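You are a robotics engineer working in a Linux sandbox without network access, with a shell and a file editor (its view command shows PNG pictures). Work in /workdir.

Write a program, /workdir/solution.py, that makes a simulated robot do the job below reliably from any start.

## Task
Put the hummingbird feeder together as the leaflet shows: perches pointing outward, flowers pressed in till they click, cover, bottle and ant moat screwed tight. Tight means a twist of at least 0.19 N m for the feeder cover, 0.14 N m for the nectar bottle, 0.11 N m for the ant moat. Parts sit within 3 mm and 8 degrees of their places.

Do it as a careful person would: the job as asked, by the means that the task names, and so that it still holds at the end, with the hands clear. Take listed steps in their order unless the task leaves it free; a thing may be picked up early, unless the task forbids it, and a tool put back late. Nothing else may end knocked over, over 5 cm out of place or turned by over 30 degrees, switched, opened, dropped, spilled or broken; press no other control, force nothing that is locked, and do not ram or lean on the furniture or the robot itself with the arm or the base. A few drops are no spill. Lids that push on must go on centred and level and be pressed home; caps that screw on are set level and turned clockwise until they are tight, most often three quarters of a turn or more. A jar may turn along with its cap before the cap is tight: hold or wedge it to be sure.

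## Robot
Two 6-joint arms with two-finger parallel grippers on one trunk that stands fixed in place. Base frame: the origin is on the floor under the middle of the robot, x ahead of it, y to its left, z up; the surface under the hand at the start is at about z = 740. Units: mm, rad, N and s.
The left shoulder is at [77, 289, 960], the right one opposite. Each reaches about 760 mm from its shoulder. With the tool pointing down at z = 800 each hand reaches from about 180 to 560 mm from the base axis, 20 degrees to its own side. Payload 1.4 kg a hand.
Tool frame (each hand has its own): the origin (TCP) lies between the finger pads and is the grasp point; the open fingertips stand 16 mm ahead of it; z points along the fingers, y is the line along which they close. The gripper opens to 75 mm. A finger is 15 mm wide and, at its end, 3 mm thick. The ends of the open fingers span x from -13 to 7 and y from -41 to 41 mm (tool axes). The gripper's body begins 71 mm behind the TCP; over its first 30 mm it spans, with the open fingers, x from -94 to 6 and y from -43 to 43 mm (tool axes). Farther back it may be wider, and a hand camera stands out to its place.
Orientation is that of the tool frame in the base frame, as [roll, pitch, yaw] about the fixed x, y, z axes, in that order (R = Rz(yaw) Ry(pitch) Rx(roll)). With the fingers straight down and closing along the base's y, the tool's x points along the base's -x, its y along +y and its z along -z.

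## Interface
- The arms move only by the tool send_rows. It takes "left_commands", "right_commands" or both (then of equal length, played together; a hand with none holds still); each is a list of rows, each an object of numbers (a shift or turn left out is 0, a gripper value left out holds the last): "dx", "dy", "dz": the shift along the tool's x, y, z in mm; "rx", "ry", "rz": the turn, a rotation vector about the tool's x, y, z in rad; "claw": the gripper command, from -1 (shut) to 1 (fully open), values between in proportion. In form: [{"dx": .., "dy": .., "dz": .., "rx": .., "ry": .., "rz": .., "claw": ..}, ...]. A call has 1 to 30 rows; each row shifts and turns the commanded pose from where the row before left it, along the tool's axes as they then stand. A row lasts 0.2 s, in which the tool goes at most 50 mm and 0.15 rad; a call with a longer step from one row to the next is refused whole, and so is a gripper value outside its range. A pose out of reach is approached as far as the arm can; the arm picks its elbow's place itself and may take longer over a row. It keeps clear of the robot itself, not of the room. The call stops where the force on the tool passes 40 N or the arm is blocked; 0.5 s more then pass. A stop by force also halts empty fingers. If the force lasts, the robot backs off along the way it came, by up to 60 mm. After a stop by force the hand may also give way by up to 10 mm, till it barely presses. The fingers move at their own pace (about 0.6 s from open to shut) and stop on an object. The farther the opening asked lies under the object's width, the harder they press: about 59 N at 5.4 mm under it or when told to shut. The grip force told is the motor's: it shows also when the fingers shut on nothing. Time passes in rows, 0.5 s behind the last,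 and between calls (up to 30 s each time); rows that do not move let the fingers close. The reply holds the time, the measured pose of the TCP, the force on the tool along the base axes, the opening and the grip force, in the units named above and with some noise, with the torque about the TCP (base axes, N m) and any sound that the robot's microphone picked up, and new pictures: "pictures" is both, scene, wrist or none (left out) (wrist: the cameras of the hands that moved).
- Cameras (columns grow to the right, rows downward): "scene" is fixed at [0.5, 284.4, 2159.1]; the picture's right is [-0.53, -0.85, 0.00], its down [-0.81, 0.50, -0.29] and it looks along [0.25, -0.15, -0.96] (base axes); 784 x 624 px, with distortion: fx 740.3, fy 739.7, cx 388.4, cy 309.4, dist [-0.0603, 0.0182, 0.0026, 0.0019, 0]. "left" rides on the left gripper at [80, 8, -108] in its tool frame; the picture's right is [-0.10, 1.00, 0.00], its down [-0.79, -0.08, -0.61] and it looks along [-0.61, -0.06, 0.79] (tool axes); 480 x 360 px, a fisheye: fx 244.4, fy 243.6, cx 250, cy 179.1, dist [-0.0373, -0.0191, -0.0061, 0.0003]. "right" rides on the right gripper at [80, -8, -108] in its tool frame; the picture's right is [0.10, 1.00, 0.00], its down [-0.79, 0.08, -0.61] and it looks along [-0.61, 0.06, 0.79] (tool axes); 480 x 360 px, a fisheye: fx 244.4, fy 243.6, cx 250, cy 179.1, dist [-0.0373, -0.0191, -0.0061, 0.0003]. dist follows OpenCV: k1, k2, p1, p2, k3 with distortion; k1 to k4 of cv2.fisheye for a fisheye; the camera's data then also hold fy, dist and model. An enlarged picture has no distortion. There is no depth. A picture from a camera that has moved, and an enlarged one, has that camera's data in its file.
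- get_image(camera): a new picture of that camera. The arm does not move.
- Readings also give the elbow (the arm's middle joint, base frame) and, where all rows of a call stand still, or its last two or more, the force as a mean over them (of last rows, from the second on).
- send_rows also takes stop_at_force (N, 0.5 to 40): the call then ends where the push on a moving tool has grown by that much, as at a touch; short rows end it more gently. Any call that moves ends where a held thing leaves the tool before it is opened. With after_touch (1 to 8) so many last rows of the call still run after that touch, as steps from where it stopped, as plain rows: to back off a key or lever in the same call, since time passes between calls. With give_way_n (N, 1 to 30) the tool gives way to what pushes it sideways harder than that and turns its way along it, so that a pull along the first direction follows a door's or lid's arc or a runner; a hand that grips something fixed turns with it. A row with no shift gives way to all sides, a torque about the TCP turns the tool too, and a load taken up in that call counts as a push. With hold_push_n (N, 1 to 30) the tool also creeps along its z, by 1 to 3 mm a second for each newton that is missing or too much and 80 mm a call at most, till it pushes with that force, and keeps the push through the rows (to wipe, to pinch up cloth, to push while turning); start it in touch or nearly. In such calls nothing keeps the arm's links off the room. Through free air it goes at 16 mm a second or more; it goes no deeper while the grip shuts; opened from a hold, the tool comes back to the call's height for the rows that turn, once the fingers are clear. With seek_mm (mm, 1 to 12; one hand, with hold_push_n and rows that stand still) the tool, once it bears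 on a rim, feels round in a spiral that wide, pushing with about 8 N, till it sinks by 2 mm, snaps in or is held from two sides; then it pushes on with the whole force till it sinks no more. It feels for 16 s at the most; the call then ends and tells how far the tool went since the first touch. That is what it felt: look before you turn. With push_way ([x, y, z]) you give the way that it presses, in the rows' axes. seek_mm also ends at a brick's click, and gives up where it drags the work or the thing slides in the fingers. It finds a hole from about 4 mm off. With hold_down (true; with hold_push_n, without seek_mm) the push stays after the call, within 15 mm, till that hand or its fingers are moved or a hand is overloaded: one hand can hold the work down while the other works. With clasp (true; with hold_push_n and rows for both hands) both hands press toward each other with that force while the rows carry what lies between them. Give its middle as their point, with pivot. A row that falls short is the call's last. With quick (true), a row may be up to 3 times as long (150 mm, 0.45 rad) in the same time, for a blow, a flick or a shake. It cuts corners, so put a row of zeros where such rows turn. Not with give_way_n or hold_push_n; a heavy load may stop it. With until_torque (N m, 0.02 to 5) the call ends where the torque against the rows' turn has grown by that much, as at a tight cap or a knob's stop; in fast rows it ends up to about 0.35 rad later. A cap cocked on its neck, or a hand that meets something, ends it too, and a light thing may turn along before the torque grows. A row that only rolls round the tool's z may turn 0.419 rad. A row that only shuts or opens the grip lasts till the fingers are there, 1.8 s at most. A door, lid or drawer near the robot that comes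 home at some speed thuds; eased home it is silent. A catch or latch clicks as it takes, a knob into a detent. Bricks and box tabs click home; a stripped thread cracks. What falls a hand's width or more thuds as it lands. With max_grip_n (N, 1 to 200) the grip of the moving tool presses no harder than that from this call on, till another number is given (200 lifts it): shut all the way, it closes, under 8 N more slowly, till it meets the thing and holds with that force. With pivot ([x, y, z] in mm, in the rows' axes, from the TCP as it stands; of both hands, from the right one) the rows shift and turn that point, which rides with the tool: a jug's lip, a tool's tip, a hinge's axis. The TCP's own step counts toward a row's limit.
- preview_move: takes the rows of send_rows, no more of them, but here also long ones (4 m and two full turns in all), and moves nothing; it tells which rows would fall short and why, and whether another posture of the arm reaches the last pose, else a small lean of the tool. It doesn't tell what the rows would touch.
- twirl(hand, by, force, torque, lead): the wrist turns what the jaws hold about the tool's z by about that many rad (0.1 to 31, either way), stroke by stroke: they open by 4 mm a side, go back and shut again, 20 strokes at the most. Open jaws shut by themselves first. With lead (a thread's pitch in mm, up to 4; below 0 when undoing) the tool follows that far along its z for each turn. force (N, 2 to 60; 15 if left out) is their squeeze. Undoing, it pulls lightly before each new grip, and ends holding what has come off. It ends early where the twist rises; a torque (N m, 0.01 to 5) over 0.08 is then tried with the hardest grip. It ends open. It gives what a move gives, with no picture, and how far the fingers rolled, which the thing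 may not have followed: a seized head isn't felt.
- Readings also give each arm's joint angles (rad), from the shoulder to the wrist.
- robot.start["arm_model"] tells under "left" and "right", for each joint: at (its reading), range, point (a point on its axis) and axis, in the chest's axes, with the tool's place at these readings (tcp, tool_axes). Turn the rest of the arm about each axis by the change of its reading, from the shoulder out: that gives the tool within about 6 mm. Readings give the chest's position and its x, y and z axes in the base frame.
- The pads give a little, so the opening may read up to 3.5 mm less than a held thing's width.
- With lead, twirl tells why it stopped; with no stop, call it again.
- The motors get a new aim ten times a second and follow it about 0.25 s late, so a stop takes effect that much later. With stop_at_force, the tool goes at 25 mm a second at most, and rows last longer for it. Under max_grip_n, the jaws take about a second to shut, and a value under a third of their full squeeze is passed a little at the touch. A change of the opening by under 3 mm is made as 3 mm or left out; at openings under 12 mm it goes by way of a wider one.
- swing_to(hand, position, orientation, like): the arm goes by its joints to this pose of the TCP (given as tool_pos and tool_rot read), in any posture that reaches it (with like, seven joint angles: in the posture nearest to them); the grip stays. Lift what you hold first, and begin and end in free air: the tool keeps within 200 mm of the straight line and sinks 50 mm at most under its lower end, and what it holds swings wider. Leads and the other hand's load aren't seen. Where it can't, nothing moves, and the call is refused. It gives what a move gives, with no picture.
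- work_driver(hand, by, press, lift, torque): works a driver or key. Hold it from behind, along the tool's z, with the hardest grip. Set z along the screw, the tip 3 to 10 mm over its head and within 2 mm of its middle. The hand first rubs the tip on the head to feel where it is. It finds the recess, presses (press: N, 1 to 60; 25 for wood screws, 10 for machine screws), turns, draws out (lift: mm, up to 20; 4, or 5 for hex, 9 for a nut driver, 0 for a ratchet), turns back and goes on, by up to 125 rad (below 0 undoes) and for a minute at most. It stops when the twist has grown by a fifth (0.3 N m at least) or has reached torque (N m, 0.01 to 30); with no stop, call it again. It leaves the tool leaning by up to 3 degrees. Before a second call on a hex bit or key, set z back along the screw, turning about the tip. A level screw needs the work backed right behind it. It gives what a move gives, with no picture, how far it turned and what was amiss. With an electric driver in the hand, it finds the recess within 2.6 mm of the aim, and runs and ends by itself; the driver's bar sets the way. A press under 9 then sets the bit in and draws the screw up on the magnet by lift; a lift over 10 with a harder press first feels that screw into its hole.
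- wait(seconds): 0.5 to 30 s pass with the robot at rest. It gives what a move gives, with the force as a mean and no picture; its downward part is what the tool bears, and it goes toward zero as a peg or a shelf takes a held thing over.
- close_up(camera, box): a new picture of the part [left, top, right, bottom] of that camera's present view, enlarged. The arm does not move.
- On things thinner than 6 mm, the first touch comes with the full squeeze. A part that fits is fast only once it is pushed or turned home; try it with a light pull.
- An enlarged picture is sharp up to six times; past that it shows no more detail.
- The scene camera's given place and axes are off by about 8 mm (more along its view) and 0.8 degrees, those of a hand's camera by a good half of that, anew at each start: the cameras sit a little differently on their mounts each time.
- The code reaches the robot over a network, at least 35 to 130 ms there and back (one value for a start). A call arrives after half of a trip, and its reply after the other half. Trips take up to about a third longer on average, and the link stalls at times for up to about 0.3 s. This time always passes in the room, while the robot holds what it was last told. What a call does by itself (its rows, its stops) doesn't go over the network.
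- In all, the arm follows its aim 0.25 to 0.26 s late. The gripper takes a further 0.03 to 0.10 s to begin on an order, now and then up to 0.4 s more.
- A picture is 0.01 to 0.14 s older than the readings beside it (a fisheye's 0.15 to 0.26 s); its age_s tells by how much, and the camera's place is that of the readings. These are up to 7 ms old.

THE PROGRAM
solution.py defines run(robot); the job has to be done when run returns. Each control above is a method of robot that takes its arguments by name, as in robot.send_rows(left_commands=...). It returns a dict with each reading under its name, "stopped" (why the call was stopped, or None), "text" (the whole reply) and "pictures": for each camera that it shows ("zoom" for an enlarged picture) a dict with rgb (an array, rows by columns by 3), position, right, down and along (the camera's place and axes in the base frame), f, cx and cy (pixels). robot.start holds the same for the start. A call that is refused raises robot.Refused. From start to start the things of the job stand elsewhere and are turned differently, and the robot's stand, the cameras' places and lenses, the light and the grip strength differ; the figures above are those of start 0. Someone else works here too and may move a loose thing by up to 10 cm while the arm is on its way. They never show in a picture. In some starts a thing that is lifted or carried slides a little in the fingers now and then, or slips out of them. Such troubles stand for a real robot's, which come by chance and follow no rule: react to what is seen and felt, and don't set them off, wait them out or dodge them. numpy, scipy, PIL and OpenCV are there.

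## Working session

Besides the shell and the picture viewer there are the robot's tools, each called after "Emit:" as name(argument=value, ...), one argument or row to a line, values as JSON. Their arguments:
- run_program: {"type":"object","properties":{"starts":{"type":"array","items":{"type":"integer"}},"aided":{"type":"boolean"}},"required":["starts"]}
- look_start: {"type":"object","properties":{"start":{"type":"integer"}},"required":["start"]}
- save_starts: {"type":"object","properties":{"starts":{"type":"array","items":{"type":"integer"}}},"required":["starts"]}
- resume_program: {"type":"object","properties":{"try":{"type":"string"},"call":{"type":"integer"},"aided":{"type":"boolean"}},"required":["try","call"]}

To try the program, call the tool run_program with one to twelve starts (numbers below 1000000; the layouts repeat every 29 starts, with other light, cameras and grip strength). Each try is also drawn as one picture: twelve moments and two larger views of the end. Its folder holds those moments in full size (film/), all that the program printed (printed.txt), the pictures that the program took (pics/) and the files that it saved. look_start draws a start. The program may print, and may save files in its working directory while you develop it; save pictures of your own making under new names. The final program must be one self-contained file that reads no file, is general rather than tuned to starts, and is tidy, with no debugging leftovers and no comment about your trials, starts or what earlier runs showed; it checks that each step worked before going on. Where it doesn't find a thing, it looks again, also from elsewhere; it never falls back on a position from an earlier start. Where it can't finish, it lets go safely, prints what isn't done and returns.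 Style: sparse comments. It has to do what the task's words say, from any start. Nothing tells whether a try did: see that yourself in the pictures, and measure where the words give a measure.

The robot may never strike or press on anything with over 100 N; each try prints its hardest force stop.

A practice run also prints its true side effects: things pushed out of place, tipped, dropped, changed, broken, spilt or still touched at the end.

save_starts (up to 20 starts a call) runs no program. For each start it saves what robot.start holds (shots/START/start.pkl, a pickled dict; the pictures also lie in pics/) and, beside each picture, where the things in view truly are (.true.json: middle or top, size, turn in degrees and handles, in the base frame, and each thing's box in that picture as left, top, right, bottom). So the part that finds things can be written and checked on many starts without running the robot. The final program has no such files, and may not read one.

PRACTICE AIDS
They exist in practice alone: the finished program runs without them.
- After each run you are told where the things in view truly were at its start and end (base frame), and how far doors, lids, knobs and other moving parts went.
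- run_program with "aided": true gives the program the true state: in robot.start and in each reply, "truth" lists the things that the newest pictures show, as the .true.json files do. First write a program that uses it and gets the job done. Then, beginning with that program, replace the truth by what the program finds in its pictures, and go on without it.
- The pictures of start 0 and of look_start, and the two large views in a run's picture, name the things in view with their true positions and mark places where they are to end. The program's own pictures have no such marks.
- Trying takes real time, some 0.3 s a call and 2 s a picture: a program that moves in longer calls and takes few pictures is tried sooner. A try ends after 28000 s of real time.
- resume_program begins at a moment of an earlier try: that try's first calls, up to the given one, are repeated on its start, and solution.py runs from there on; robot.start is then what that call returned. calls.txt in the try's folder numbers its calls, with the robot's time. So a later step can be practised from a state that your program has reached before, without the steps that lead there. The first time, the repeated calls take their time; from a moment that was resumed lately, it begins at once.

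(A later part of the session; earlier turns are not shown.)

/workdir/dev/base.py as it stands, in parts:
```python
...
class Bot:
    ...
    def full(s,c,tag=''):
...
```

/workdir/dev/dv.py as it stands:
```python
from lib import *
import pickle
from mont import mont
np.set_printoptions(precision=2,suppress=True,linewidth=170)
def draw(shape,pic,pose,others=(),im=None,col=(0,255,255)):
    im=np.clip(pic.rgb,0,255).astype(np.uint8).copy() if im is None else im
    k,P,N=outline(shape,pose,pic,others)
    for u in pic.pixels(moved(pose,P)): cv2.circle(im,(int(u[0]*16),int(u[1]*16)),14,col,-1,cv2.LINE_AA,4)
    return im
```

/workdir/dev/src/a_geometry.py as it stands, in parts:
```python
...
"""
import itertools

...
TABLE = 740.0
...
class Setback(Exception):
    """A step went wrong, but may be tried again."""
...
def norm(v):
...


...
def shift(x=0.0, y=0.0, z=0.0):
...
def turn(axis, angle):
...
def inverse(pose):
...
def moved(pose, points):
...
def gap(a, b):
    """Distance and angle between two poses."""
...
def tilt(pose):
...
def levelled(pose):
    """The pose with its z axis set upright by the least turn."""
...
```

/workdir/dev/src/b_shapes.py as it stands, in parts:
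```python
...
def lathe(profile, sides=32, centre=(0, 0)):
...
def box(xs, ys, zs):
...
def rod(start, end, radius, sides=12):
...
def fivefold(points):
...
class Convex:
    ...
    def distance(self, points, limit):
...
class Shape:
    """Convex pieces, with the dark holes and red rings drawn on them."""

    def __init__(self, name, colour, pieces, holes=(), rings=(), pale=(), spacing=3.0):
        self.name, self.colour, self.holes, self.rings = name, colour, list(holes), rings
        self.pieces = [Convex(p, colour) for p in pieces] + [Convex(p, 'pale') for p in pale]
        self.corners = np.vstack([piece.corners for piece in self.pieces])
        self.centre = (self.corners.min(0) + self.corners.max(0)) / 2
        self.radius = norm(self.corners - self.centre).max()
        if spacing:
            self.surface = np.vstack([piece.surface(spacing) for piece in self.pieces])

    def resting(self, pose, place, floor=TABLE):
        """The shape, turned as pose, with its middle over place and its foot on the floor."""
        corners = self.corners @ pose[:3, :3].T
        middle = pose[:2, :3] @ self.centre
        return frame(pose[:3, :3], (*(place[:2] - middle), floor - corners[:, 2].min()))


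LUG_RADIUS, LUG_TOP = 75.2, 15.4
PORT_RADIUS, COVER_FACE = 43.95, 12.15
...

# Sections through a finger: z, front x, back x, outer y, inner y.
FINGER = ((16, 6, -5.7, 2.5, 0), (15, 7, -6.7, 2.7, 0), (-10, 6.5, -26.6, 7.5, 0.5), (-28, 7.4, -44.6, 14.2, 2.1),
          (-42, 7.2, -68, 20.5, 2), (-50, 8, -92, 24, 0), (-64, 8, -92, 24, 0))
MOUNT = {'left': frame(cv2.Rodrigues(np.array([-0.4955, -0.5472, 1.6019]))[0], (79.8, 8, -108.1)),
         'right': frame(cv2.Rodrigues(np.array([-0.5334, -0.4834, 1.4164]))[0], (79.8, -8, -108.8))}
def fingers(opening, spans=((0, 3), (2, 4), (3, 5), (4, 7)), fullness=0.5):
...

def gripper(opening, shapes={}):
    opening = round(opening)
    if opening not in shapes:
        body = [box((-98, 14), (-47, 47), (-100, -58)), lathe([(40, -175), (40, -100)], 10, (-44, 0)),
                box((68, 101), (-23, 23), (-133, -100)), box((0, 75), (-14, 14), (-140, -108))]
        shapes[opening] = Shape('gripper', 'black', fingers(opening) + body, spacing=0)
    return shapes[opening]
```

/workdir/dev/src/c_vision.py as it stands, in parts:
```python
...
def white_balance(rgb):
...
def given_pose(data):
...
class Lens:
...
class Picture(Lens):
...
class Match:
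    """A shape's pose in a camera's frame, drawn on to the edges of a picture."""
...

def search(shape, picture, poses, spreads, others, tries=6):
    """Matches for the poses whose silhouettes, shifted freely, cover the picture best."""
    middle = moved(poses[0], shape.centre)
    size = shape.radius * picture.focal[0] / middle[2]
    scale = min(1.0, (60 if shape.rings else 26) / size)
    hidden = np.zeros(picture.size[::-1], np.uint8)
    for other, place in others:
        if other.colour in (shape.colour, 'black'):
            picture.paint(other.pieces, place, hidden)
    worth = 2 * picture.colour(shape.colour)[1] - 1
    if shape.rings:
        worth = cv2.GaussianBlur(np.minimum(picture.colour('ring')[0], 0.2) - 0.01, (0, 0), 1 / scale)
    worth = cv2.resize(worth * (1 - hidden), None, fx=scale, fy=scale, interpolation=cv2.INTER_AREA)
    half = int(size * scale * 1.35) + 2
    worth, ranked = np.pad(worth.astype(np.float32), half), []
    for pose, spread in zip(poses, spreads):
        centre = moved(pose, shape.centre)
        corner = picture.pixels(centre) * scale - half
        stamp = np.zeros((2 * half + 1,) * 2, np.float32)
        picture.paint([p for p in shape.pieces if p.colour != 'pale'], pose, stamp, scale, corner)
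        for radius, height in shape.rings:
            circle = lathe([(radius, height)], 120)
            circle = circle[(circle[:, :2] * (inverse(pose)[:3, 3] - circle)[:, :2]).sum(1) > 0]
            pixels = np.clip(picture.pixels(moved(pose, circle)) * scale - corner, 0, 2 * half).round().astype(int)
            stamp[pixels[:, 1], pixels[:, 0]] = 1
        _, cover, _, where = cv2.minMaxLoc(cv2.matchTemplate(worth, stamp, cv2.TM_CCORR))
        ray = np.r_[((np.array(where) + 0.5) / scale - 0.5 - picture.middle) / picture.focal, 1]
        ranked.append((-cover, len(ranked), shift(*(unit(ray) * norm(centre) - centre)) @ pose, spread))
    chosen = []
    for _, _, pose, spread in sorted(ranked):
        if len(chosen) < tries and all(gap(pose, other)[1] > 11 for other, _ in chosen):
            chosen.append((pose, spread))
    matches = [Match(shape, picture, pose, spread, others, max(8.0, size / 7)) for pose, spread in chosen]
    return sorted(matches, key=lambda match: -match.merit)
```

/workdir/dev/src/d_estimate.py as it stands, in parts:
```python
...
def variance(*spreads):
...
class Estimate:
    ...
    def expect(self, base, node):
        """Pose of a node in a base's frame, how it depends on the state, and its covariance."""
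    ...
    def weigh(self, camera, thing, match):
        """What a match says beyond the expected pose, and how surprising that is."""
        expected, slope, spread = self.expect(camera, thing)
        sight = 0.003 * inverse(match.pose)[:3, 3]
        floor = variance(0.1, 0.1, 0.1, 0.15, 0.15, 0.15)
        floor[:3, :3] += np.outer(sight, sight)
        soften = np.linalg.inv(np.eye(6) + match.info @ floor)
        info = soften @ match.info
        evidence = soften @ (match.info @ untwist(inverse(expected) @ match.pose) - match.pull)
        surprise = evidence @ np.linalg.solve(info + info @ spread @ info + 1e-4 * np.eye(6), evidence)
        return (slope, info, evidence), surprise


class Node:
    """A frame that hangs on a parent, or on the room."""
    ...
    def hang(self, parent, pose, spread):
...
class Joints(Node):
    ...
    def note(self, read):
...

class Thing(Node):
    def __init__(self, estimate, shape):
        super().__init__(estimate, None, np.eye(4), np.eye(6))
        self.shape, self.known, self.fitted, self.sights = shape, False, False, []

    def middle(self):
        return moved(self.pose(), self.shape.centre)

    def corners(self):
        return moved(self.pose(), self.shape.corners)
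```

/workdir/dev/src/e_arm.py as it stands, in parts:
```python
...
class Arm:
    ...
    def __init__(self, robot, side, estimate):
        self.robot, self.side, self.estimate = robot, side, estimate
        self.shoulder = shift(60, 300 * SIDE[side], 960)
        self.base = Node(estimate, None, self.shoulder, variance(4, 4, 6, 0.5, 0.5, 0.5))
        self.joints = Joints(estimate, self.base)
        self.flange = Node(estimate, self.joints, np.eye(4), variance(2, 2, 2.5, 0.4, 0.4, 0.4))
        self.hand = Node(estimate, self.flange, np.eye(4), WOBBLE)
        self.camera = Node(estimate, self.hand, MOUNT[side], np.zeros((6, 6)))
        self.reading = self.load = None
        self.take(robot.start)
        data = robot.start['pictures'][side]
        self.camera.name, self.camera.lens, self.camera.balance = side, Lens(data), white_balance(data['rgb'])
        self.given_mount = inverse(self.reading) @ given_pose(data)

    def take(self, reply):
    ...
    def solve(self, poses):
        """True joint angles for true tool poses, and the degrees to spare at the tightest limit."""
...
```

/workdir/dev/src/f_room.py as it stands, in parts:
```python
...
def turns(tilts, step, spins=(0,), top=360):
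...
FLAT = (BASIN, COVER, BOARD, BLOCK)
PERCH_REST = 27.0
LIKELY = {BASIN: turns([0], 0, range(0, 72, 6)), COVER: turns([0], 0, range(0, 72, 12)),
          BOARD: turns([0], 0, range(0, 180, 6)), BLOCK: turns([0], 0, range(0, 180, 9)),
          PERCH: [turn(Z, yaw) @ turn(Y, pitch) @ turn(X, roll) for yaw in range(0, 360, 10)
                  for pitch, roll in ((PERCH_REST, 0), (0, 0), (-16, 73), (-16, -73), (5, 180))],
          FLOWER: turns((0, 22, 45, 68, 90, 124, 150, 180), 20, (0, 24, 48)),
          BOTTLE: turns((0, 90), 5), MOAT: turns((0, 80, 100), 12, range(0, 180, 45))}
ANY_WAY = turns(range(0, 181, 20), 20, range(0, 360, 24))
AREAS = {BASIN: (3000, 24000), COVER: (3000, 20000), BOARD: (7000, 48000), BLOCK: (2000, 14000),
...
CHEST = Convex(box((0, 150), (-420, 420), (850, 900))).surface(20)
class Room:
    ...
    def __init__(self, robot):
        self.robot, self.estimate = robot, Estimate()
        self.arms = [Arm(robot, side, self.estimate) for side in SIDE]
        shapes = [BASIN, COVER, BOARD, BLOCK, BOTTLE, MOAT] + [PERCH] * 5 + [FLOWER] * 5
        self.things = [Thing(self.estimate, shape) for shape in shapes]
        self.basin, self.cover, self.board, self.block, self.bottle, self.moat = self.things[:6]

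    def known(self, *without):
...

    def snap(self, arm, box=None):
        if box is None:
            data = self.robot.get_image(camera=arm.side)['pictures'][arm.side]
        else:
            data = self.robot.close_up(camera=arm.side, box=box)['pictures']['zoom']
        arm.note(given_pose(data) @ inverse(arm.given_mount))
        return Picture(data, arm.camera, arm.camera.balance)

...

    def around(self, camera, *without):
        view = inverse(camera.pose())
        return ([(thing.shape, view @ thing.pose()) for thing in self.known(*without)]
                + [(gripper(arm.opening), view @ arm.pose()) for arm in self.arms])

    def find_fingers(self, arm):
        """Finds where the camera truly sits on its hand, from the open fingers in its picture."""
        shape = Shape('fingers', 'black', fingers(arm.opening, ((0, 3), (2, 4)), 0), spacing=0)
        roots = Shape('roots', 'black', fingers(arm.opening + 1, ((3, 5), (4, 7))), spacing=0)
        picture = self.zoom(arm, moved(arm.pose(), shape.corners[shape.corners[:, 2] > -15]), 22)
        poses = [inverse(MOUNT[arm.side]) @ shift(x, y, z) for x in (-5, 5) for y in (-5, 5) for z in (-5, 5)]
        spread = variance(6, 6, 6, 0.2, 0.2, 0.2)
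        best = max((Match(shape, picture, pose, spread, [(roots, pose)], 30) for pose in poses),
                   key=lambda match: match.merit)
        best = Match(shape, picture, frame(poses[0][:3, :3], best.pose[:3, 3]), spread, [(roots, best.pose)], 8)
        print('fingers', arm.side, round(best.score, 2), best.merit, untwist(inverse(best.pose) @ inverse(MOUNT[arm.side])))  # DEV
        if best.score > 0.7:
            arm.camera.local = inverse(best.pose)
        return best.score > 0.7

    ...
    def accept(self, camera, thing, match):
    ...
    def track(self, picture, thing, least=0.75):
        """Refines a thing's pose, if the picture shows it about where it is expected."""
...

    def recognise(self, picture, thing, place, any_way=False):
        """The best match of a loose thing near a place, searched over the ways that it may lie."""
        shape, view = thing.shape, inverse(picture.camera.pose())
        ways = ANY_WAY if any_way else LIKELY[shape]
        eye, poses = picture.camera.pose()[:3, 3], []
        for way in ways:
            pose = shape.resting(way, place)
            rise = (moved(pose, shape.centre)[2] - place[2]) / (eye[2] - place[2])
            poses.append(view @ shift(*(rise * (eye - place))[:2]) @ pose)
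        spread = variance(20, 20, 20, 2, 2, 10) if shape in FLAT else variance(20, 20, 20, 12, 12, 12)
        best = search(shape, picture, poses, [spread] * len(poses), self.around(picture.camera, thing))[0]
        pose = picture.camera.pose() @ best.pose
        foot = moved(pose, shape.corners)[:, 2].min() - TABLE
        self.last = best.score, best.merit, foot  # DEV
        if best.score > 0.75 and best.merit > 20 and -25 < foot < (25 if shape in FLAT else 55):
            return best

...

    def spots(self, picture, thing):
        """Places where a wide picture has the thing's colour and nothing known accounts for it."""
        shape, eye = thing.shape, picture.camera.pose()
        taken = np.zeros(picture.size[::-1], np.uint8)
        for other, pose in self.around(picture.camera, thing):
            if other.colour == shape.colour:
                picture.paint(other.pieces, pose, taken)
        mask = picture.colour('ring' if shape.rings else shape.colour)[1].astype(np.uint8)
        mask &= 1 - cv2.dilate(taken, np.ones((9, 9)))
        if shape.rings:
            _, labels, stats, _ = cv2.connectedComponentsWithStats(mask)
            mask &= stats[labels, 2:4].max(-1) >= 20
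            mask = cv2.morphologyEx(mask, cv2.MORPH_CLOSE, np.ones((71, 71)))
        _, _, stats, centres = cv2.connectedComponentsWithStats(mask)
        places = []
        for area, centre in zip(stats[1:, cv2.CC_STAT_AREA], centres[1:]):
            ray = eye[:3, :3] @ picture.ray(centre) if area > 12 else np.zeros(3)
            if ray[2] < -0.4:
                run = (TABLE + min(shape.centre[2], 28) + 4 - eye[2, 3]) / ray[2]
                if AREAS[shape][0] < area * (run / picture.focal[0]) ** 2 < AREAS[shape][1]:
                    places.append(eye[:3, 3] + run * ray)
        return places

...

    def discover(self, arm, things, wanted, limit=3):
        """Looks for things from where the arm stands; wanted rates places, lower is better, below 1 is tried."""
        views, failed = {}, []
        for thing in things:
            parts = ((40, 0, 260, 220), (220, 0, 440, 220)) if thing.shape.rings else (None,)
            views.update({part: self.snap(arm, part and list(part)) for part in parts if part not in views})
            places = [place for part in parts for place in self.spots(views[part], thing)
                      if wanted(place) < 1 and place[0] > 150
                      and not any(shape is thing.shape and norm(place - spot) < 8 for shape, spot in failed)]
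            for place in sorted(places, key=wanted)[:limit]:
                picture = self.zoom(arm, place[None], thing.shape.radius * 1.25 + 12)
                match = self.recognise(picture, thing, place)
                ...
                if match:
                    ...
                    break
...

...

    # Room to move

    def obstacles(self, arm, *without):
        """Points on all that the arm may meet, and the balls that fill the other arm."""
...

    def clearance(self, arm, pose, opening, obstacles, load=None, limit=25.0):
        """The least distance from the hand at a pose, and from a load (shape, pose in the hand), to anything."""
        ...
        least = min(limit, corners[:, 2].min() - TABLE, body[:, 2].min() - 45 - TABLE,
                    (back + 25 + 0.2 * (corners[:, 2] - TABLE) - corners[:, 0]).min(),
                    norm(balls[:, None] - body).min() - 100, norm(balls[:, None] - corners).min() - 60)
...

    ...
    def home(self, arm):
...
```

```bash
cd /workdir/dev; python - <<'E'
p='src/b_shapes.py'; s=open(p).read()
a=s.index("LUG_RADIUS, LUG_TOP"); b=s.index("# Sections through a finger")
s=s[:a]+'''LUG_RADIUS, LUG_TOP = 74.3, 15.25
PORT_RADIUS, COVER_FACE, SOCKET_TOP = 43.5, 11.9, 29.2
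PEG, STEM = 11.5, 8.2
MOAT_RING = [(7.75 * np.cos(a), 0, 56 + 7.75 * np.sin(a)) for a in np.arange(13) * np.pi / 6]

BASIN = Shape('basin', 'red',
              [lathe([(58.55, 0), (58.55, 27.4)], 48)] + fivefold(box((54, 87), (-9.75, 9.75), (0, LUG_TOP))),
              fivefold(box((LUG_RADIUS - 4.1, LUG_RADIUS + 4.1), (-5.06, 5.06), [LUG_TOP])), folds=5, spacing=4)
COVER = Shape('cover', 'red',
              [lathe([(64.2, 0), (64.2, 9.9), (62.2, COVER_FACE)], 48), lathe([(16.9, COVER_FACE), (16.9, SOCKET_TOP)])],
              fivefold(lathe([(4.1, COVER_FACE)], 16, (PORT_RADIUS, 0))) + [lathe([(13.3, SOCKET_TOP)], 24)],
              folds=5, spacing=4)
PERCH = Shape('perch', 'green',
              [box((-6.5, 11.55), (-7.5, 7.5), (0, 13.05)), box((-3.5, 3.5), (-4.5, 4.5), (-PEG, 0)),
               rod((11.55, 0, 7.6), (35.25, 0, 7.6), 2.63), rod((35.25, -17.05, 7.6), (35.25, 17.05, 7.6), 2.63)], spacing=2)
FLOWER = Shape('flower', 'yellow',
               [lathe([(6.82, 0), (6.82, 11.3), (5.55, 12.6)], 20), lathe([(3, -STEM), (3.6, 0.6 - STEM), (3.6, 0)], 16)]
               + fivefold(lathe([(6.3, 0), (6.3, 2.4)], 20, (7.68, 0))), [lathe([(1.55, 12.6)], 12)], folds=5, spacing=2)
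BOTTLE = Shape('bottle', 'red', [lathe([(2.55, 162.6), (2.55, 173.3)], 12), lathe([(12, 158.6), (11.5, 162.6)], 20)],
               rings=[(27.75, 67.2), (27.75, 95.4), (27.75, 123.4)], folds=72, spacing=5,
               pale=[lathe([(13, 0), (13, 23.8)]), lathe([(13, 23.8), (23.9, 30.7), (27, 38.6), (27.7, 48.3), (27.7, 145.5),
                                                          (24, 154.4), (16.9, 158.4), (10, 159)])])
MOAT = Shape('moat', 'red',
             [lathe([(13.8, 0), (13.8, 12)]), lathe([(20.8, 12), (22.1, 14.7), (22.1, 34.8)]), rod((0, 0, 34.8), (0, 0, 48.3), 2.2)]
             + [rod(a, b, 1.72, 6) for a, b in zip(MOAT_RING, MOAT_RING[1:])], folds=2)
BOARD = Shape('board', 'wood', [box((-134, 134), (-64.4, 64.4), (1, 19.3))], folds=2, spacing=5)
BLOCK = Shape('block', 'wood', [box((-49.3, 49.3), (-44.3, 44.3), (2, 29.5))], [lathe([(13.4, 29.5)], 24)], folds=2, spacing=5)

'''+s[b:]
s=s.replace("holes=(), rings=(), pale=(), spacing=3.0):\n        self.name, self.colour, self.holes, self.rings = name, colour, list(holes), rings",
"holes=(), rings=(), pale=(), folds=1, spacing=3.0):\n        self.name, self.colour, self.holes, self.rings = name, colour, list(holes), rings\n        self.symmetries = turn(Z, np.arange(folds) * 360 / folds)")
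s=s.replace("""    def resting(self""","""    def nearest(self, pose, other):
        \"\"\"Of the poses that look just like pose, the one most like other.\"\"\"
        alike = pose @ self.symmetries
        return alike[(alike[:, :3, :3] * other[:3, :3]).sum((1, 2)).argmax()]

    def resting(self""")
a=s.index("FINGER = ("); b=s.index("MOUNT = ")
s=s[:a]+"""FINGER = ((16, 4.9, -6.8, 2.5, 0), (15, 5.9, -7.8, 2.7, 0), (-10, 5.4, -27.7, 7.5, 0.5), (-28, 6.3, -45.7, 14.2, 2.1),
          (-42, 6.1, -68, 20.5, 2), (-50, 7, -92, 24, 0), (-64, 7, -92, 24, 0))
"""+s[b:]
open(p,'w').write(s)

p='src/d_estimate.py'; s=open(p).read()
s=s.replace("sight = 0.003 * inverse","sight = (0.003 if thing.shape.radius > 50 else 0.006) * inverse")
s=s.replace("class Thing(Node):",'''class Camera(Node):
    def __init__(self, estimate, name, data, parent, local, spread):
        super().__init__(estimate, parent, local, spread)
        self.name, self.lens, self.balance, self.arm = name, Lens(data), white_balance(data['rgb']), None


class Thing(Node):''')
open(p,'w').write(s)

p='src/e_arm.py'; s=open(p).read()
s=s.replace("""        self.camera = Node(estimate, self.hand, MOUNT[side], np.zeros((6, 6)))
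""","""        data = robot.start['pictures'][side]
        self.camera = Camera(estimate, side, data, self.hand, MOUNT[side], np.zeros((6, 6)))
        self.camera.arm = self
""").replace("""        data = robot.start['pictures'][side]
        self.camera.name, self.camera.lens, self.camera.balance = side, Lens(data), white_balance(data['rgb'])
""","")
s=s.replace("variance(2, 2, 2.5, 0.4, 0.4, 0.4)","variance(1.5, 1, 1.5, 0.3, 0.3, 0.3)").replace("variance(4, 4, 6, 0.5, 0.5, 0.5)","variance(3, 3, 5, 0.4, 0.7, 0.3)")
open(p,'w').write(s)

p='src/f_room.py'; s=open(p).read()
s=s.replace("""        shapes = [BASIN""","""        data = robot.start['pictures']['scene']
        self.scene = Camera(self.estimate, 'scene', data, None, given_pose(data), variance(6, 6, 12, 0.7, 0.7, 0.7))
        shapes = [BASIN""")
a=s.index("    def snap("); b=s.index("    def around(")
s=s[:a]+'''    def snap(self, camera, box=None):
        if box is None:
            data = self.robot.get_image(camera=camera.name)['pictures'][camera.name]
        else:
            data = self.robot.close_up(camera=camera.name, box=box)['pictures']['zoom']
        if camera.arm:
            camera.arm.note(given_pose(data) @ inverse(camera.arm.given_mount))
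        return Picture(data, camera, camera.balance)

    def zoom(self, camera, points, margin):
        """An enlarged picture that shows these points with a margin around them."""
        lens, seen = camera.lens, moved(inverse(camera.pose()), points)
        pixels, rim_width = lens.pixels(seen), (30 * lens.fisheye, 0)
        low, high = np.clip([pixels.min(0), pixels.max(0)], 0, lens.size)
        side = np.clip((high - low).max() + 2 * margin * lens.focal[0] / norm(seen).mean(), 64, 300)
        corner = np.clip((low + high - side) / 2, rim_width, lens.size - rim_width - side)
        return self.snap(camera, [int(v) for v in (*corner, *(corner + side))])

'''+s[b:]
s=s.replace("picture = self.zoom(arm, moved(arm.pose()","picture = self.zoom(arm.camera, moved(arm.pose()")
a=s.index("    def recognise("); b=s.index("    def spots(")
s=s[:a]+'''    def recognise(self, picture, thing, place, ways=None):
        """The best match of a loose thing near a place, searched over the ways that it may lie."""
        shape, eye = thing.shape, picture.camera.pose()
        poses, others = [], self.around(picture.camera, thing)
        for way in LIKELY[shape] if ways is None else ways:
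            pose = shape.resting(way, place)
            rise = (moved(pose, shape.centre)[2] - place[2]) / (eye[2, 3] - place[2])
            poses.append(inverse(eye) @ shift(*(rise * (eye[:3, 3] - place))[:2]) @ pose)
        spread = variance(20, 20, 20, 2, 2, 10) if shape in FLAT else variance(20, 20, 20, 12, 12, 12)
        best = max(search(shape, picture, poses, spread, others),
                   key=lambda match: match.merit - 4 * (abs(tilt(eye @ match.pose) - USUAL_TILT[shape]) > 6))
        if thing.known and best.score > 0.7:
            pose = shape.nearest(best.pose, inverse(eye) @ thing.pose())
            best = Match(shape, picture, pose, spread, others, 3)
        foot = moved(eye @ best.pose, shape.corners)[:, 2].min() - TABLE
        doubt = 12 + 0.04 * norm(best.pose[:3, 3])
        self.last = best.score, best.merit, foot  # DEV
        if best.score > 0.75 and best.merit > 20 and -doubt < foot < doubt + 35 * (shape not in FLAT):
            return best

    def adopt(self, camera, thing, match):
        """Takes a match as the thing's pose, afresh unless it agrees with what was known."""
        pose = camera.pose() @ match.pose
        if not thing.known or self.estimate.weigh(camera, thing, match)[1] > 60:
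            if thing.shape in FLAT:
                pose = levelled(pose)
                thing.hang(None, shift(z=TABLE - pose[2, 3]) @ pose, variance(50, 50, 0.2, 0.05, 0.05, 30))
            else:
                thing.hang(None, pose, variance(50, 50, 50, 30, 30, 30))
            thing.known, thing.sights = True, []
        self.accept(camera, thing, match)

'''+s[b:]
s=s.replace("ANY_WAY =","USUAL_TILT = {BASIN: 0, COVER: 0, BOARD: 0, BLOCK: 0, PERCH: PERCH_REST, FLOWER: 0, BOTTLE: 90, MOAT: 90}\nANY_WAY =")
a=s.index("    def discover("); b=s.index("    # Room to move")
s=s[:a]+'''    def discover(self, wide, things, wanted, limit=3):
        """Looks closely where a wide picture may show things; wanted rates places, and those below 1 are tried."""
        failed = []
        for thing in things:
            places = [place for place in self.spots(wide, thing) if wanted(place) < 1 and place[0] > 170
                      and not any(shape is thing.shape and norm(place - spot) < 8 for shape, spot in failed)]
            for place in sorted(places, key=wanted)[:limit]:
                picture = self.zoom(wide.camera, place[None], thing.shape.radius * 1.25 + 12)
                match = self.recognise(picture, thing, place)
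                print('   discover', wide.camera.name, thing.shape.name, place.round(), np.round(self.last, 2), bool(match))  # DEV
                if match:
                    self.adopt(wide.camera, thing, match)
                    break
                failed.append((thing.shape, place))

    def look(self, arm, thing, *more):
        """Takes a close picture of a thing and refines it; more things in that picture are refined too."""
        spread = self.estimate.expect(arm.camera, thing)[2]
        picture = self.zoom(arm.camera, thing.corners(), 6 + min(30, 2 * np.sqrt(np.trace(spread[:3, :3]))))
        seen = self.track(picture, thing)
        if not seen and thing.parent is None:
            match = self.recognise(picture, thing, thing.middle())
            if match:
                self.adopt(arm.camera, thing, match)
                seen = 'again'
        print('   look', self.robot.n, arm.side, thing.shape.name, seen, np.round(self.last, 2), thing.middle().round(1), tilt(thing.pose()).round(1))  # DEV
        for other in more:
            self.track(picture, other)
        return seen

'''+s[b:]
s=s.replace(".max(-1) >= 20",".max(-1) >= 12")
s=s.replace("mask = cv2.morphologyEx(mask, cv2.MORPH_CLOSE, np.ones((71, 71)))","span = 45 * picture.focal[0] / (eye[2, 3] - TABLE)\n            mask = cv2.morphologyEx(mask, cv2.MORPH_CLOSE, np.ones((int(span) | 1,) * 2))")
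open(p,'w').write(s)

p='src/c_vision.py'; s=open(p).read()
s=s.replace("def search(shape, picture, poses, spreads, others, tries=6):","def search(shape, picture, poses, spread, others, tries=8):")
s=s.replace("    for pose, spread in zip(poses, spreads):\n","    for pose in poses:\n").replace("@ pose, spread))","@ pose))")
a=s.index("    for _, _, pose, spread in sorted(ranked)")
s=s[:a]+'''    for _, _, pose in sorted(ranked):
        if len(chosen) < tries and all(gap(pose, other)[1] > 11 for other in chosen):
            chosen.append(pose)
    return [Match(shape, picture, pose, spread, others, max(8.0, size / 7)) for pose in chosen]
'''
open(p,'w').write(s)
E
cat > src/g_plan.py <<'E'
# ---------------------------------------------------------------- planning

class Grip:
    """A way to hold a shape: tool poses in its frame, one for each turn of it that makes no difference."""

    def __init__(self, poses, width, opening, cost=0.0, kind='main'):
        self.poses, self.width, self.opening, self.cost, self.kind = poses, width, opening, cost, kind


def make_grips(shape, spins, *families):
    """Families give kind, frames whose y is the closing line, width, opening, pitches, depths and cost."""
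    grips = []
    for kind, bases, width, opening, pitches, depths, cost in families:
        for base, pitch in itertools.product(bases, pitches):
            for rank, depth in enumerate(depths):
                poses = spins @ base @ turn(Y, 180 - pitch) @ shift(x=1.5, z=-depth)
                if all(piece.distance(moved(inverse(pose), shape.surface), 5) > 0.3
                       for pose in poses[:3] for piece in gripper(width + 2.5).pieces):
                    grips.append(Grip(poses, width, opening, cost + 0.25 * rank, kind))
    return grips


def all_grips():
    round_spins, both = turn(Z, np.arange(0, 360, 20)), turn(Z, np.array([0, 180]))
    circle = range(-180, 180, 10)
    return {
        BASIN: make_grips(BASIN, BASIN.symmetries,
                          ('main', shift(77, 0, 9) @ both, 19.5, 40, range(-30, 51, 10), (10, 13), 0)),
        COVER: make_grips(COVER, round_spins, ('main', [shift(z=22)], 33.8, 54, range(-30, 51, 10), (9, 12), 0)),
        PERCH: make_grips(PERCH, np.eye(4)[None],
                          ('main', shift(2.5, 0, 7) @ both, 15, 31, circle, (11, 13.5), 0),
                          ('rod', [shift(22, 0, 7.6) @ turn(X, roll) @ end for roll in range(0, 360, 15) for end in both],
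                           5.3, 19, (-15, 0, 20, 40), (11,), 1.5)),
        FLOWER: make_grips(FLOWER, round_spins,
                           ('main', [shift(z=8.3)], 13.6, 29, circle, (11, 13.5), 0),
                           ('petals', [shift(z=1.2)], 26.5, 42, circle, (8, 11), 1.0)),
        BOTTLE: make_grips(BOTTLE, round_spins,
                           ('main', [shift(z=95)], 55.4, 75, range(-150, 151, 10), (3,), 0),
                           ('main', [shift(z=72), shift(z=120)], 55.4, 75, range(-150, 151, 10), (3,), 0.4),
                           ('neck', [shift(z=11)], 26, 46, range(-150, 151, 10), (8,), 3.0)),
        MOAT: make_grips(MOAT, round_spins, ('main', [shift(z=24.5)], 44.2, 64, circle, (6, 10), 0)),
    }


# Poses in which a part may be set down between two grips, with their cost.
RESTS = {BASIN: [], COVER: [(np.eye(4), 0)],
         PERCH: [(way, 0) for way in turns([PERCH_REST], 30)],
         FLOWER: [(np.eye(4), 0.3)] + [(way, 0) for way in turns([46, 124], 30)]
         + [(way, 1.0) for way in turns([60, 110], 30)],
         BOTTLE: [(way, 0) for way in turns([90], 20)],
         MOAT: [(np.eye(4), 0)] + [(way, 0) for way in turns([90], 30)] + [(way, 1.0) for way in turns([12], 30)]}
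REGRIP = 5.0


class Planner:
    def __init__(self, room):
        self.room, self.grips = room, all_grips()

    def free_places(self, *without):
        """Grid points over the part of the table that things have stood on, with the free radius at each."""
        axes, low, high = self.room.ground()
        grid = np.stack(np.meshgrid(*(np.arange(a, b, 10) for a, b in zip(low, high))), -1).reshape(-1, 2)
        inside = np.minimum(grid - low, high - grid).min(1)
        points = np.vstack([moved(thing.pose(), thing.shape.surface) for thing in self.room.known(*without)])
        return grid @ axes, cKDTree(points[:, :2]).query(grid @ axes)[0], inside

    def spots(self, thing, avoid=None):
        places, free, inside = self.free_places(thing)
        size = norm(thing.shape.corners[:, :2] if thing.shape in FLAT else thing.shape.corners - thing.shape.centre).max()
        if avoid is not None:
            free = np.minimum(free, norm(places - avoid[0]) - avoid[1])
        usable = (free > size + 12) & (inside > min(size, 45))
        reach = [norm(places - arm.shoulder[:2, 3]) for arm in self.room.arms]
        base = 3 * np.clip(size + 55 - free, 0, None) + 0.1 * norm(places - thing.middle()[:2]) + np.where(usable, 0, np.inf)
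        wishes = [np.maximum(*reach), norm(places - thing.middle()[:2])]
        wishes += [abs(radius - best) for radius in reach for best in (400, 470)]
        chosen = []
        for wish in wishes:
            cost = base + wish + sum(500 * (norm(places - spot) < 45) for spot in chosen)
            if np.isfinite(cost.min()):
                chosen.append(places[cost.argmin()])
        return chosen

    def strain(self, arm, poses, opening):
        """How awkward tool poses are for an arm, as far as its joints and the table tell."""
        spare = arm.solve(poses)[1]
        corners = gripper(opening).hull
        lowest = (poses[..., 2, :3] @ corners.T).min(-1) + poses[..., 2, 3] - TABLE
        lean = 180 - tilt(poses)
        return np.where((spare > 3) & (lowest > 1.5), 9 / np.maximum(spare, 3) + (lean / 50) ** 2, np.inf)

    def check(self, arm, thing, place, tool, grip, host):
        """The cost of what stands near a grip and its approach."""
        room = self.room
        obstacles = room.obstacles(arm, thing, quick=True)
        spare = min(room.clearance(arm, tool @ shift(z=-back), grip.opening, obstacles) - 0.1 * back for back in (0, 20, 45))
        lifted = shift(z=30) @ tool
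        if min(arm.solve(lifted)[1], arm.solve(tool @ shift(z=-45))[1]) < 1.5 or spare < 1.2:
            return np.inf
        return 2.5 / spare

    def plan(self, thing, goals, wish=None, avoid=None):
        """The cheapest chain of moves (arm, grip, tool pose to take it, tool pose to leave it, goal or None)."""
        direct = self.chain(thing, [], goals, wish)
        if direct[0] < 2 * REGRIP + 1.5:
            return direct[1]
        rests = [(thing.shape.resting(way, spot), cost) for spot in self.spots(thing, avoid) for way, cost in RESTS[thing.shape]]
        cost, moves = min(direct, self.chain(thing, rests, goals, wish), key=lambda result: result[0])
        if not moves:
            raise Setback(f'no way was found to take the {thing.shape.name} to its place')
        return moves

    def chain(self, thing, rests, goals, wish):
        holds = [(arm, grip) for arm in self.room.arms for grip in self.grips[thing.shape]]
        holder = next((arm for arm in self.room.arms if arm.load is thing), None)
        if holder:
            used = holder.hold
            poses = used.poses @ inverse(used.poses[0]) @ inverse(thing.local)
            holds.append((holder, Grip(poses, used.width, used.opening, used.cost, used.kind)))
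        places = np.array([thing.pose()] + [pose for pose, _ in rests] + [pose for pose, _ in goals])
        tolls = np.array([0] + [cost for _, cost in rests + goals])
        first_goal = len(places) - len(goals)
        costs = np.stack([self.strain(arm, places[:, None] @ grip.poses, grip.opening) + grip.cost / 2
                          for arm, grip in holds], 1)
        for index, (arm, grip) in enumerate(holds if wish else ()):
            costs[first_goal:, index] += wish(arm, grip, places[first_goal:, None] @ grip.poses)
        if holder:
            costs[0] = np.inf
            costs[0, -1] = 0
        checked, best = set(), costs.min(2)
        for _ in range(1500):
            steps = self.shortest(best, tolls, first_goal, bool(holder))
            if steps is None:
                break
            total, steps = steps
            visits = [(place, hold, costs[place, hold].argmin()) for start, hold, end in steps for place in (start, end)]
            fresh = [visit for visit in visits[bool(holder):] if visit not in checked]
            if not fresh:
                tools = [places[place] @ holds[hold][1].poses[spin] for place, hold, spin in visits]
                return total, [(*holds[hold], tools[2 * i], tools[2 * i + 1], end - first_goal if end >= first_goal else None)
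                               for i, (_, hold, end) in enumerate(steps)]
            for place, hold, spin in fresh:
                arm, grip = holds[hold]
                checked.add((place, hold, spin))
                costs[place, hold, spin] += self.check(arm, thing, places[place], places[place] @ grip.poses[spin], grip, None)
                best[place, hold] = costs[place, hold].min()
        return np.inf, None

    @staticmethod
    def shortest(costs, tolls, first_goal, held):
        """Cheapest run of (place, hold, place) from place 0 to a goal."""
        reached, layers, result = np.r_[0, np.full(len(costs) - 1, np.inf)], [], None
        for depth in range(4 if first_goal > 1 else 1):
            taking = reached[:first_goal, None] + costs[:first_goal]
            if held and depth:
                taking[:, -1] = np.inf
            leaving = taking.min(0) + costs
            reached = leaving.min(1) + tolls + REGRIP
            reached[0] = np.inf
            layers.append((taking.argmin(0), leaving.argmin(1)))
            end = first_goal + reached[first_goal:].argmin()
            if reached[end] < (result[0] if result else np.inf):
                result = reached[end], []
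                for starts, holds in layers[::-1]:
                    result[1].insert(0, (starts[holds[end]], holds[end], end))
                    end = starts[holds[end]]
        return result
E
python - <<'E'
p='/workdir/dev/src/b_shapes.py'; s=open(p).read()
s=s.replace("""        if spacing:
            self.surface = np.vstack([piece.surface(spacing) for piece in self.pieces])
""","""        self.hull = self.corners[ConvexHull(self.corners).vertices]
        self.spacing = spacing

    @functools.cached_property
    def surface(self):
        return np.vstack([piece.surface(self.spacing) for piece in self.pieces])
""")
a=s.index("def gripper(")
s=s[:a]+'''def gripper(opening):
    return gripper_shape(round(opening))


@functools.cache
def gripper_shape(opening):
    body = [box((-97, 12), (-46, 46), (-100, -59)), lathe([(38, -175), (38, -100)], 10, (-44, 0)),
            box((68, 100), (-22, 22), (-132, -101)), box((0, 75), (-14, 14), (-140, -108))]
    return Shape('gripper', 'black', fingers(opening) + body, spacing=20)
'''
open(p,'w').write(s)
p='/workdir/dev/src/a_geometry.py'; s=open(p).read(); s=s.replace("import itertools","import functools\nimport itertools"); open(p,'w').write(s)
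p='/workdir/dev/src/f_room.py'; s=open(p).read()
s=s.replace(", 0), spacing=0)",", 0))").replace("))), spacing=0)",")))) ").replace("(4, 7)))) \n","(4, 7))))\n")
a=s.index("    def obstacles("); b=s.index("    def clearance(")
s=s[:a]+'''    def ground(self):
        """Axes and bounds of the rectangle around all places where things were found: that much is table."""
        yaw = np.degrees(np.arctan2(*self.board.pose()[1::-1, 0])) if self.board.known else 0
        axes = turn(Z, 45 - (yaw + 45) % 90)[:2, :2]
        points = np.vstack(self.footprints) @ axes.T
        return axes, points.min(0), points.max(0)

    def obstacles(self, arm, *without, parked=False):
        """Points on all that the arm may meet, balls that fill the other arm, and the x where the leaflet may stand."""
        other = self.other(arm)
        pose = self.home(other) if parked else other.pose()
        things = [moved(thing.pose(), thing.shape.surface) for thing in self.known(arm.load, *without)]
        back = max([620] + [points[:, 0].max() for points in self.footprints])
        return np.vstack(things + [CHEST, moved(pose, gripper(other.opening).surface)]), other.body(other.solve(pose)[0]), back

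'''+s[b:]
s=s.replace("(back + 25 + 0.2","(back + 35 + 0.2")
s=s.replace("        self.basin, self.cover,","        self.footprints = []\n        self.basin, self.cover,")
open(p,'w').write(s)
p='/workdir/dev/src/g_plan.py'; s=open(p).read()
s=s.replace('''    def check(self, arm, thing, place, tool, grip, host):
        """The cost of what stands near a grip and its approach."""
        room = self.room
        obstacles = room.obstacles(arm, thing, quick=True)
        spare = min(room.clearance(arm, tool @ shift(z=-back), grip.opening, obstacles) - 0.1 * back for back in (0, 20, 45))
        lifted = shift(z=30) @ tool
        if min(arm.solve(lifted)[1], arm.solve(tool @ shift(z=-45))[1]) < 1.5 or spare < 1.2:
            return np.inf
        return 2.5 / spare
''','''    def crowding(self, arm, tool, opening, obstacles):
        """The cost of what stands near a grip and its approach."""
        if min(arm.solve(shift(z=25) @ tool)[1], arm.solve(tool @ shift(z=-45))[1]) < 1.5:
            return np.inf
        spare = np.inf
        for back in (0, 20, 45):
            spare = min(spare, self.room.clearance(arm, tool @ shift(z=-back), opening, obstacles))
            if spare < 1.0:
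                return np.inf
        return 2.0 / spare
''')
s=s.replace("self.check(arm, thing, places[place], places[place] @ grip.poses[spin], grip, None)","self.crowding(arm, places[place] @ grip.poses[spin], grip.opening, obstacles[arm])")
s=s.replace("        checked, best = set(), costs.min(2)\n","        obstacles = {arm: self.room.obstacles(arm, thing, parked=True) for arm in self.room.arms}\n        checked, best = set(), costs.min(2)\n")
open(p,'w').write(s)
E
python build.py; cat > t7.py <<'E'
from dv import *
import time
t=time.time(); G=all_grips(); print(time.time()-t,{k.name:len(v) for k,v in G.items()})
for sh in (PERCH,FLOWER,COVER,MOAT):
    print(sh.name,[(int(round(np.degrees(np.arctan2(g.poses[0][0,2],-g.poses[0][2,2])))),round(g.cost,2)) for g in G[sh] if g.kind=='main' and g.poses[0][1,1]>0])
for t in range(20,35,1):
    c=moved(turn(Y,t),PERCH.corners); print(t,round(c[8:16,2].min()-c[16:,2].min(),1),end='; ')
for t in (40,43,46,49,52,120,124,128,132,136):
  for s in (0,36):
    c=moved(turn(Y,t)@turn(Z,s),FLOWER.corners); print(t,s,round(c[:108,2].min()-c[108:,2].min(),1),end='; ')
E
OMP_NUM_THREADS=1 python t7.py
```

```text
1.0130829811096191 {'basin': 24, 'cover': 18, 'perch': 139, 'flower': 81, 'bottle': 80, 'moat': 72}
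perch [(-180, 0.0), (-180, 0.25), (-170, 0.0), (-170, 0.25), (-160, 0.0), (-160, 0.25), (-150, 0.0), (-150, 0.25), (-140, 0.0), (-140, 0.25), (-130, 0.0), (-130, 0.25), (-120, 0.0), (-120, 0.25), (-110, 0.0), (-110, 0.25), (-30, 0.0), (-30, 0.25), (-20, 0.0), (-20, 0.25), (-10, 0.0), (-10, 0.25), (0, 0.0), (0, 0.25), (10, 0.0), (10, 0.25), (20, 0.0), (20, 0.25), (30, 0.0), (30, 0.25), (40, 0.0), (40, 0.25), (50, 0.0), (50, 0.25), (60, 0.0), (60, 0.25), (70, 0.0), (70, 0.25), (80, 0.0), (80, 0.25), (90, 0.0), (90, 0.25), (100, 0.0), (100, 0.25), (110, 0.0), (110, 0.25), (120, 0.0), (120, 0.25), (130, 0.0), (130, 0.25), (140, 0.0), (140, 0.25), (150, 0.0), (150, 0.25), (160, 0.0), (160, 0.25), (170, 0.0), (170, 0.25)]
flower [(-40, 0.25), (-30, 0.25), (-20, 0.25), (-10, 0.25), (0, 0.0), (0, 0.25), (10, 0.25), (20, 0.25), (30, 0.25)]
cover [(-30, 0.0), (-30, 0.25), (-20, 0.0), (-20, 0.25), (-10, 0.0), (-10, 0.25), (0, 0.0), (0, 0.25), (10, 0.0), (10, 0.25), (20, 0.0), (20, 0.25), (30, 0.0), (30, 0.25), (40, 0.0), (40, 0.25), (50, 0.0), (50, 0.25)]
moat [(-180, 0.0), (-180, 0.25), (-170, 0.0), (-170, 0.25), (-160, 0.0), (-160, 0.25), (-150, 0.0), (-150, 0.25), (-140, 0.0), (-140, 0.25), (-130, 0.0), (-130, 0.25), (-120, 0.0), (-120, 0.25), (-110, 0.0), (-110, 0.25), (-100, 0.0), (-100, 0.25), (-90, 0.0), (-90, 0.25), (-80, 0.0), (-80, 0.25), (-70, 0.0), (-70, 0.25), (-60, 0.0), (-60, 0.25), (-50, 0.0), (-50, 0.25), (-40, 0.0), (-40, 0.25), (-30, 0.0), (-30, 0.25), (-20, 0.0), (-20, 0.25), (-10, 0.0), (-10, 0.25), (0, 0.0), (0, 0.25), (10, 0.0), (10, 0.25), (20, 0.0), (20, 0.25), (30, 0.0), (30, 0.25), (40, 0.0), (40, 0.25), (50, 0.0), (50, 0.25), (60, 0.0), (60, 0.25), (70, 0.0), (70, 0.25), (80, 0.0), (80, 0.25), (90, 0.0), (90, 0.25), (100, 0.0), (100, 0.25), (110, 0.0), (110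, 0.25), (120, 0.0), (120, 0.25), (130, 0.0), (130, 0.25), (140, 0.0), (140, 0.25), (150, 0.0), (150, 0.25), (160, 0.0), (160, 0.25), (170, 0.0), (170, 0.25)]
20 -4.5; 21 -3.8; 22 -3.2; 23 -2.5; 24 -1.9; 25 -1.2; 26 -0.6; 27 0.1; 28 0.7; 29 1.4; 30 2.0; 31 2.7; 32 3.3; 33 3.9; 34 4.6; 40 0 0.8; 40 36 -0.1; 43 0 1.5; 43 36 0.5; 46 0 2.2; 46 36 1.2; 49 0 2.9; 49 36 1.8; 52 0 3.5; 52 36 2.4; 120 0 1.7; 120 36 0.5; 124 0 1.0; 124 36 -0.3; 128 0 0.2; 128 36 -1.0; 132 0 -0.6; 132 36 -1.7; 136 0 -1.5; 136 36 -2.5; 
```

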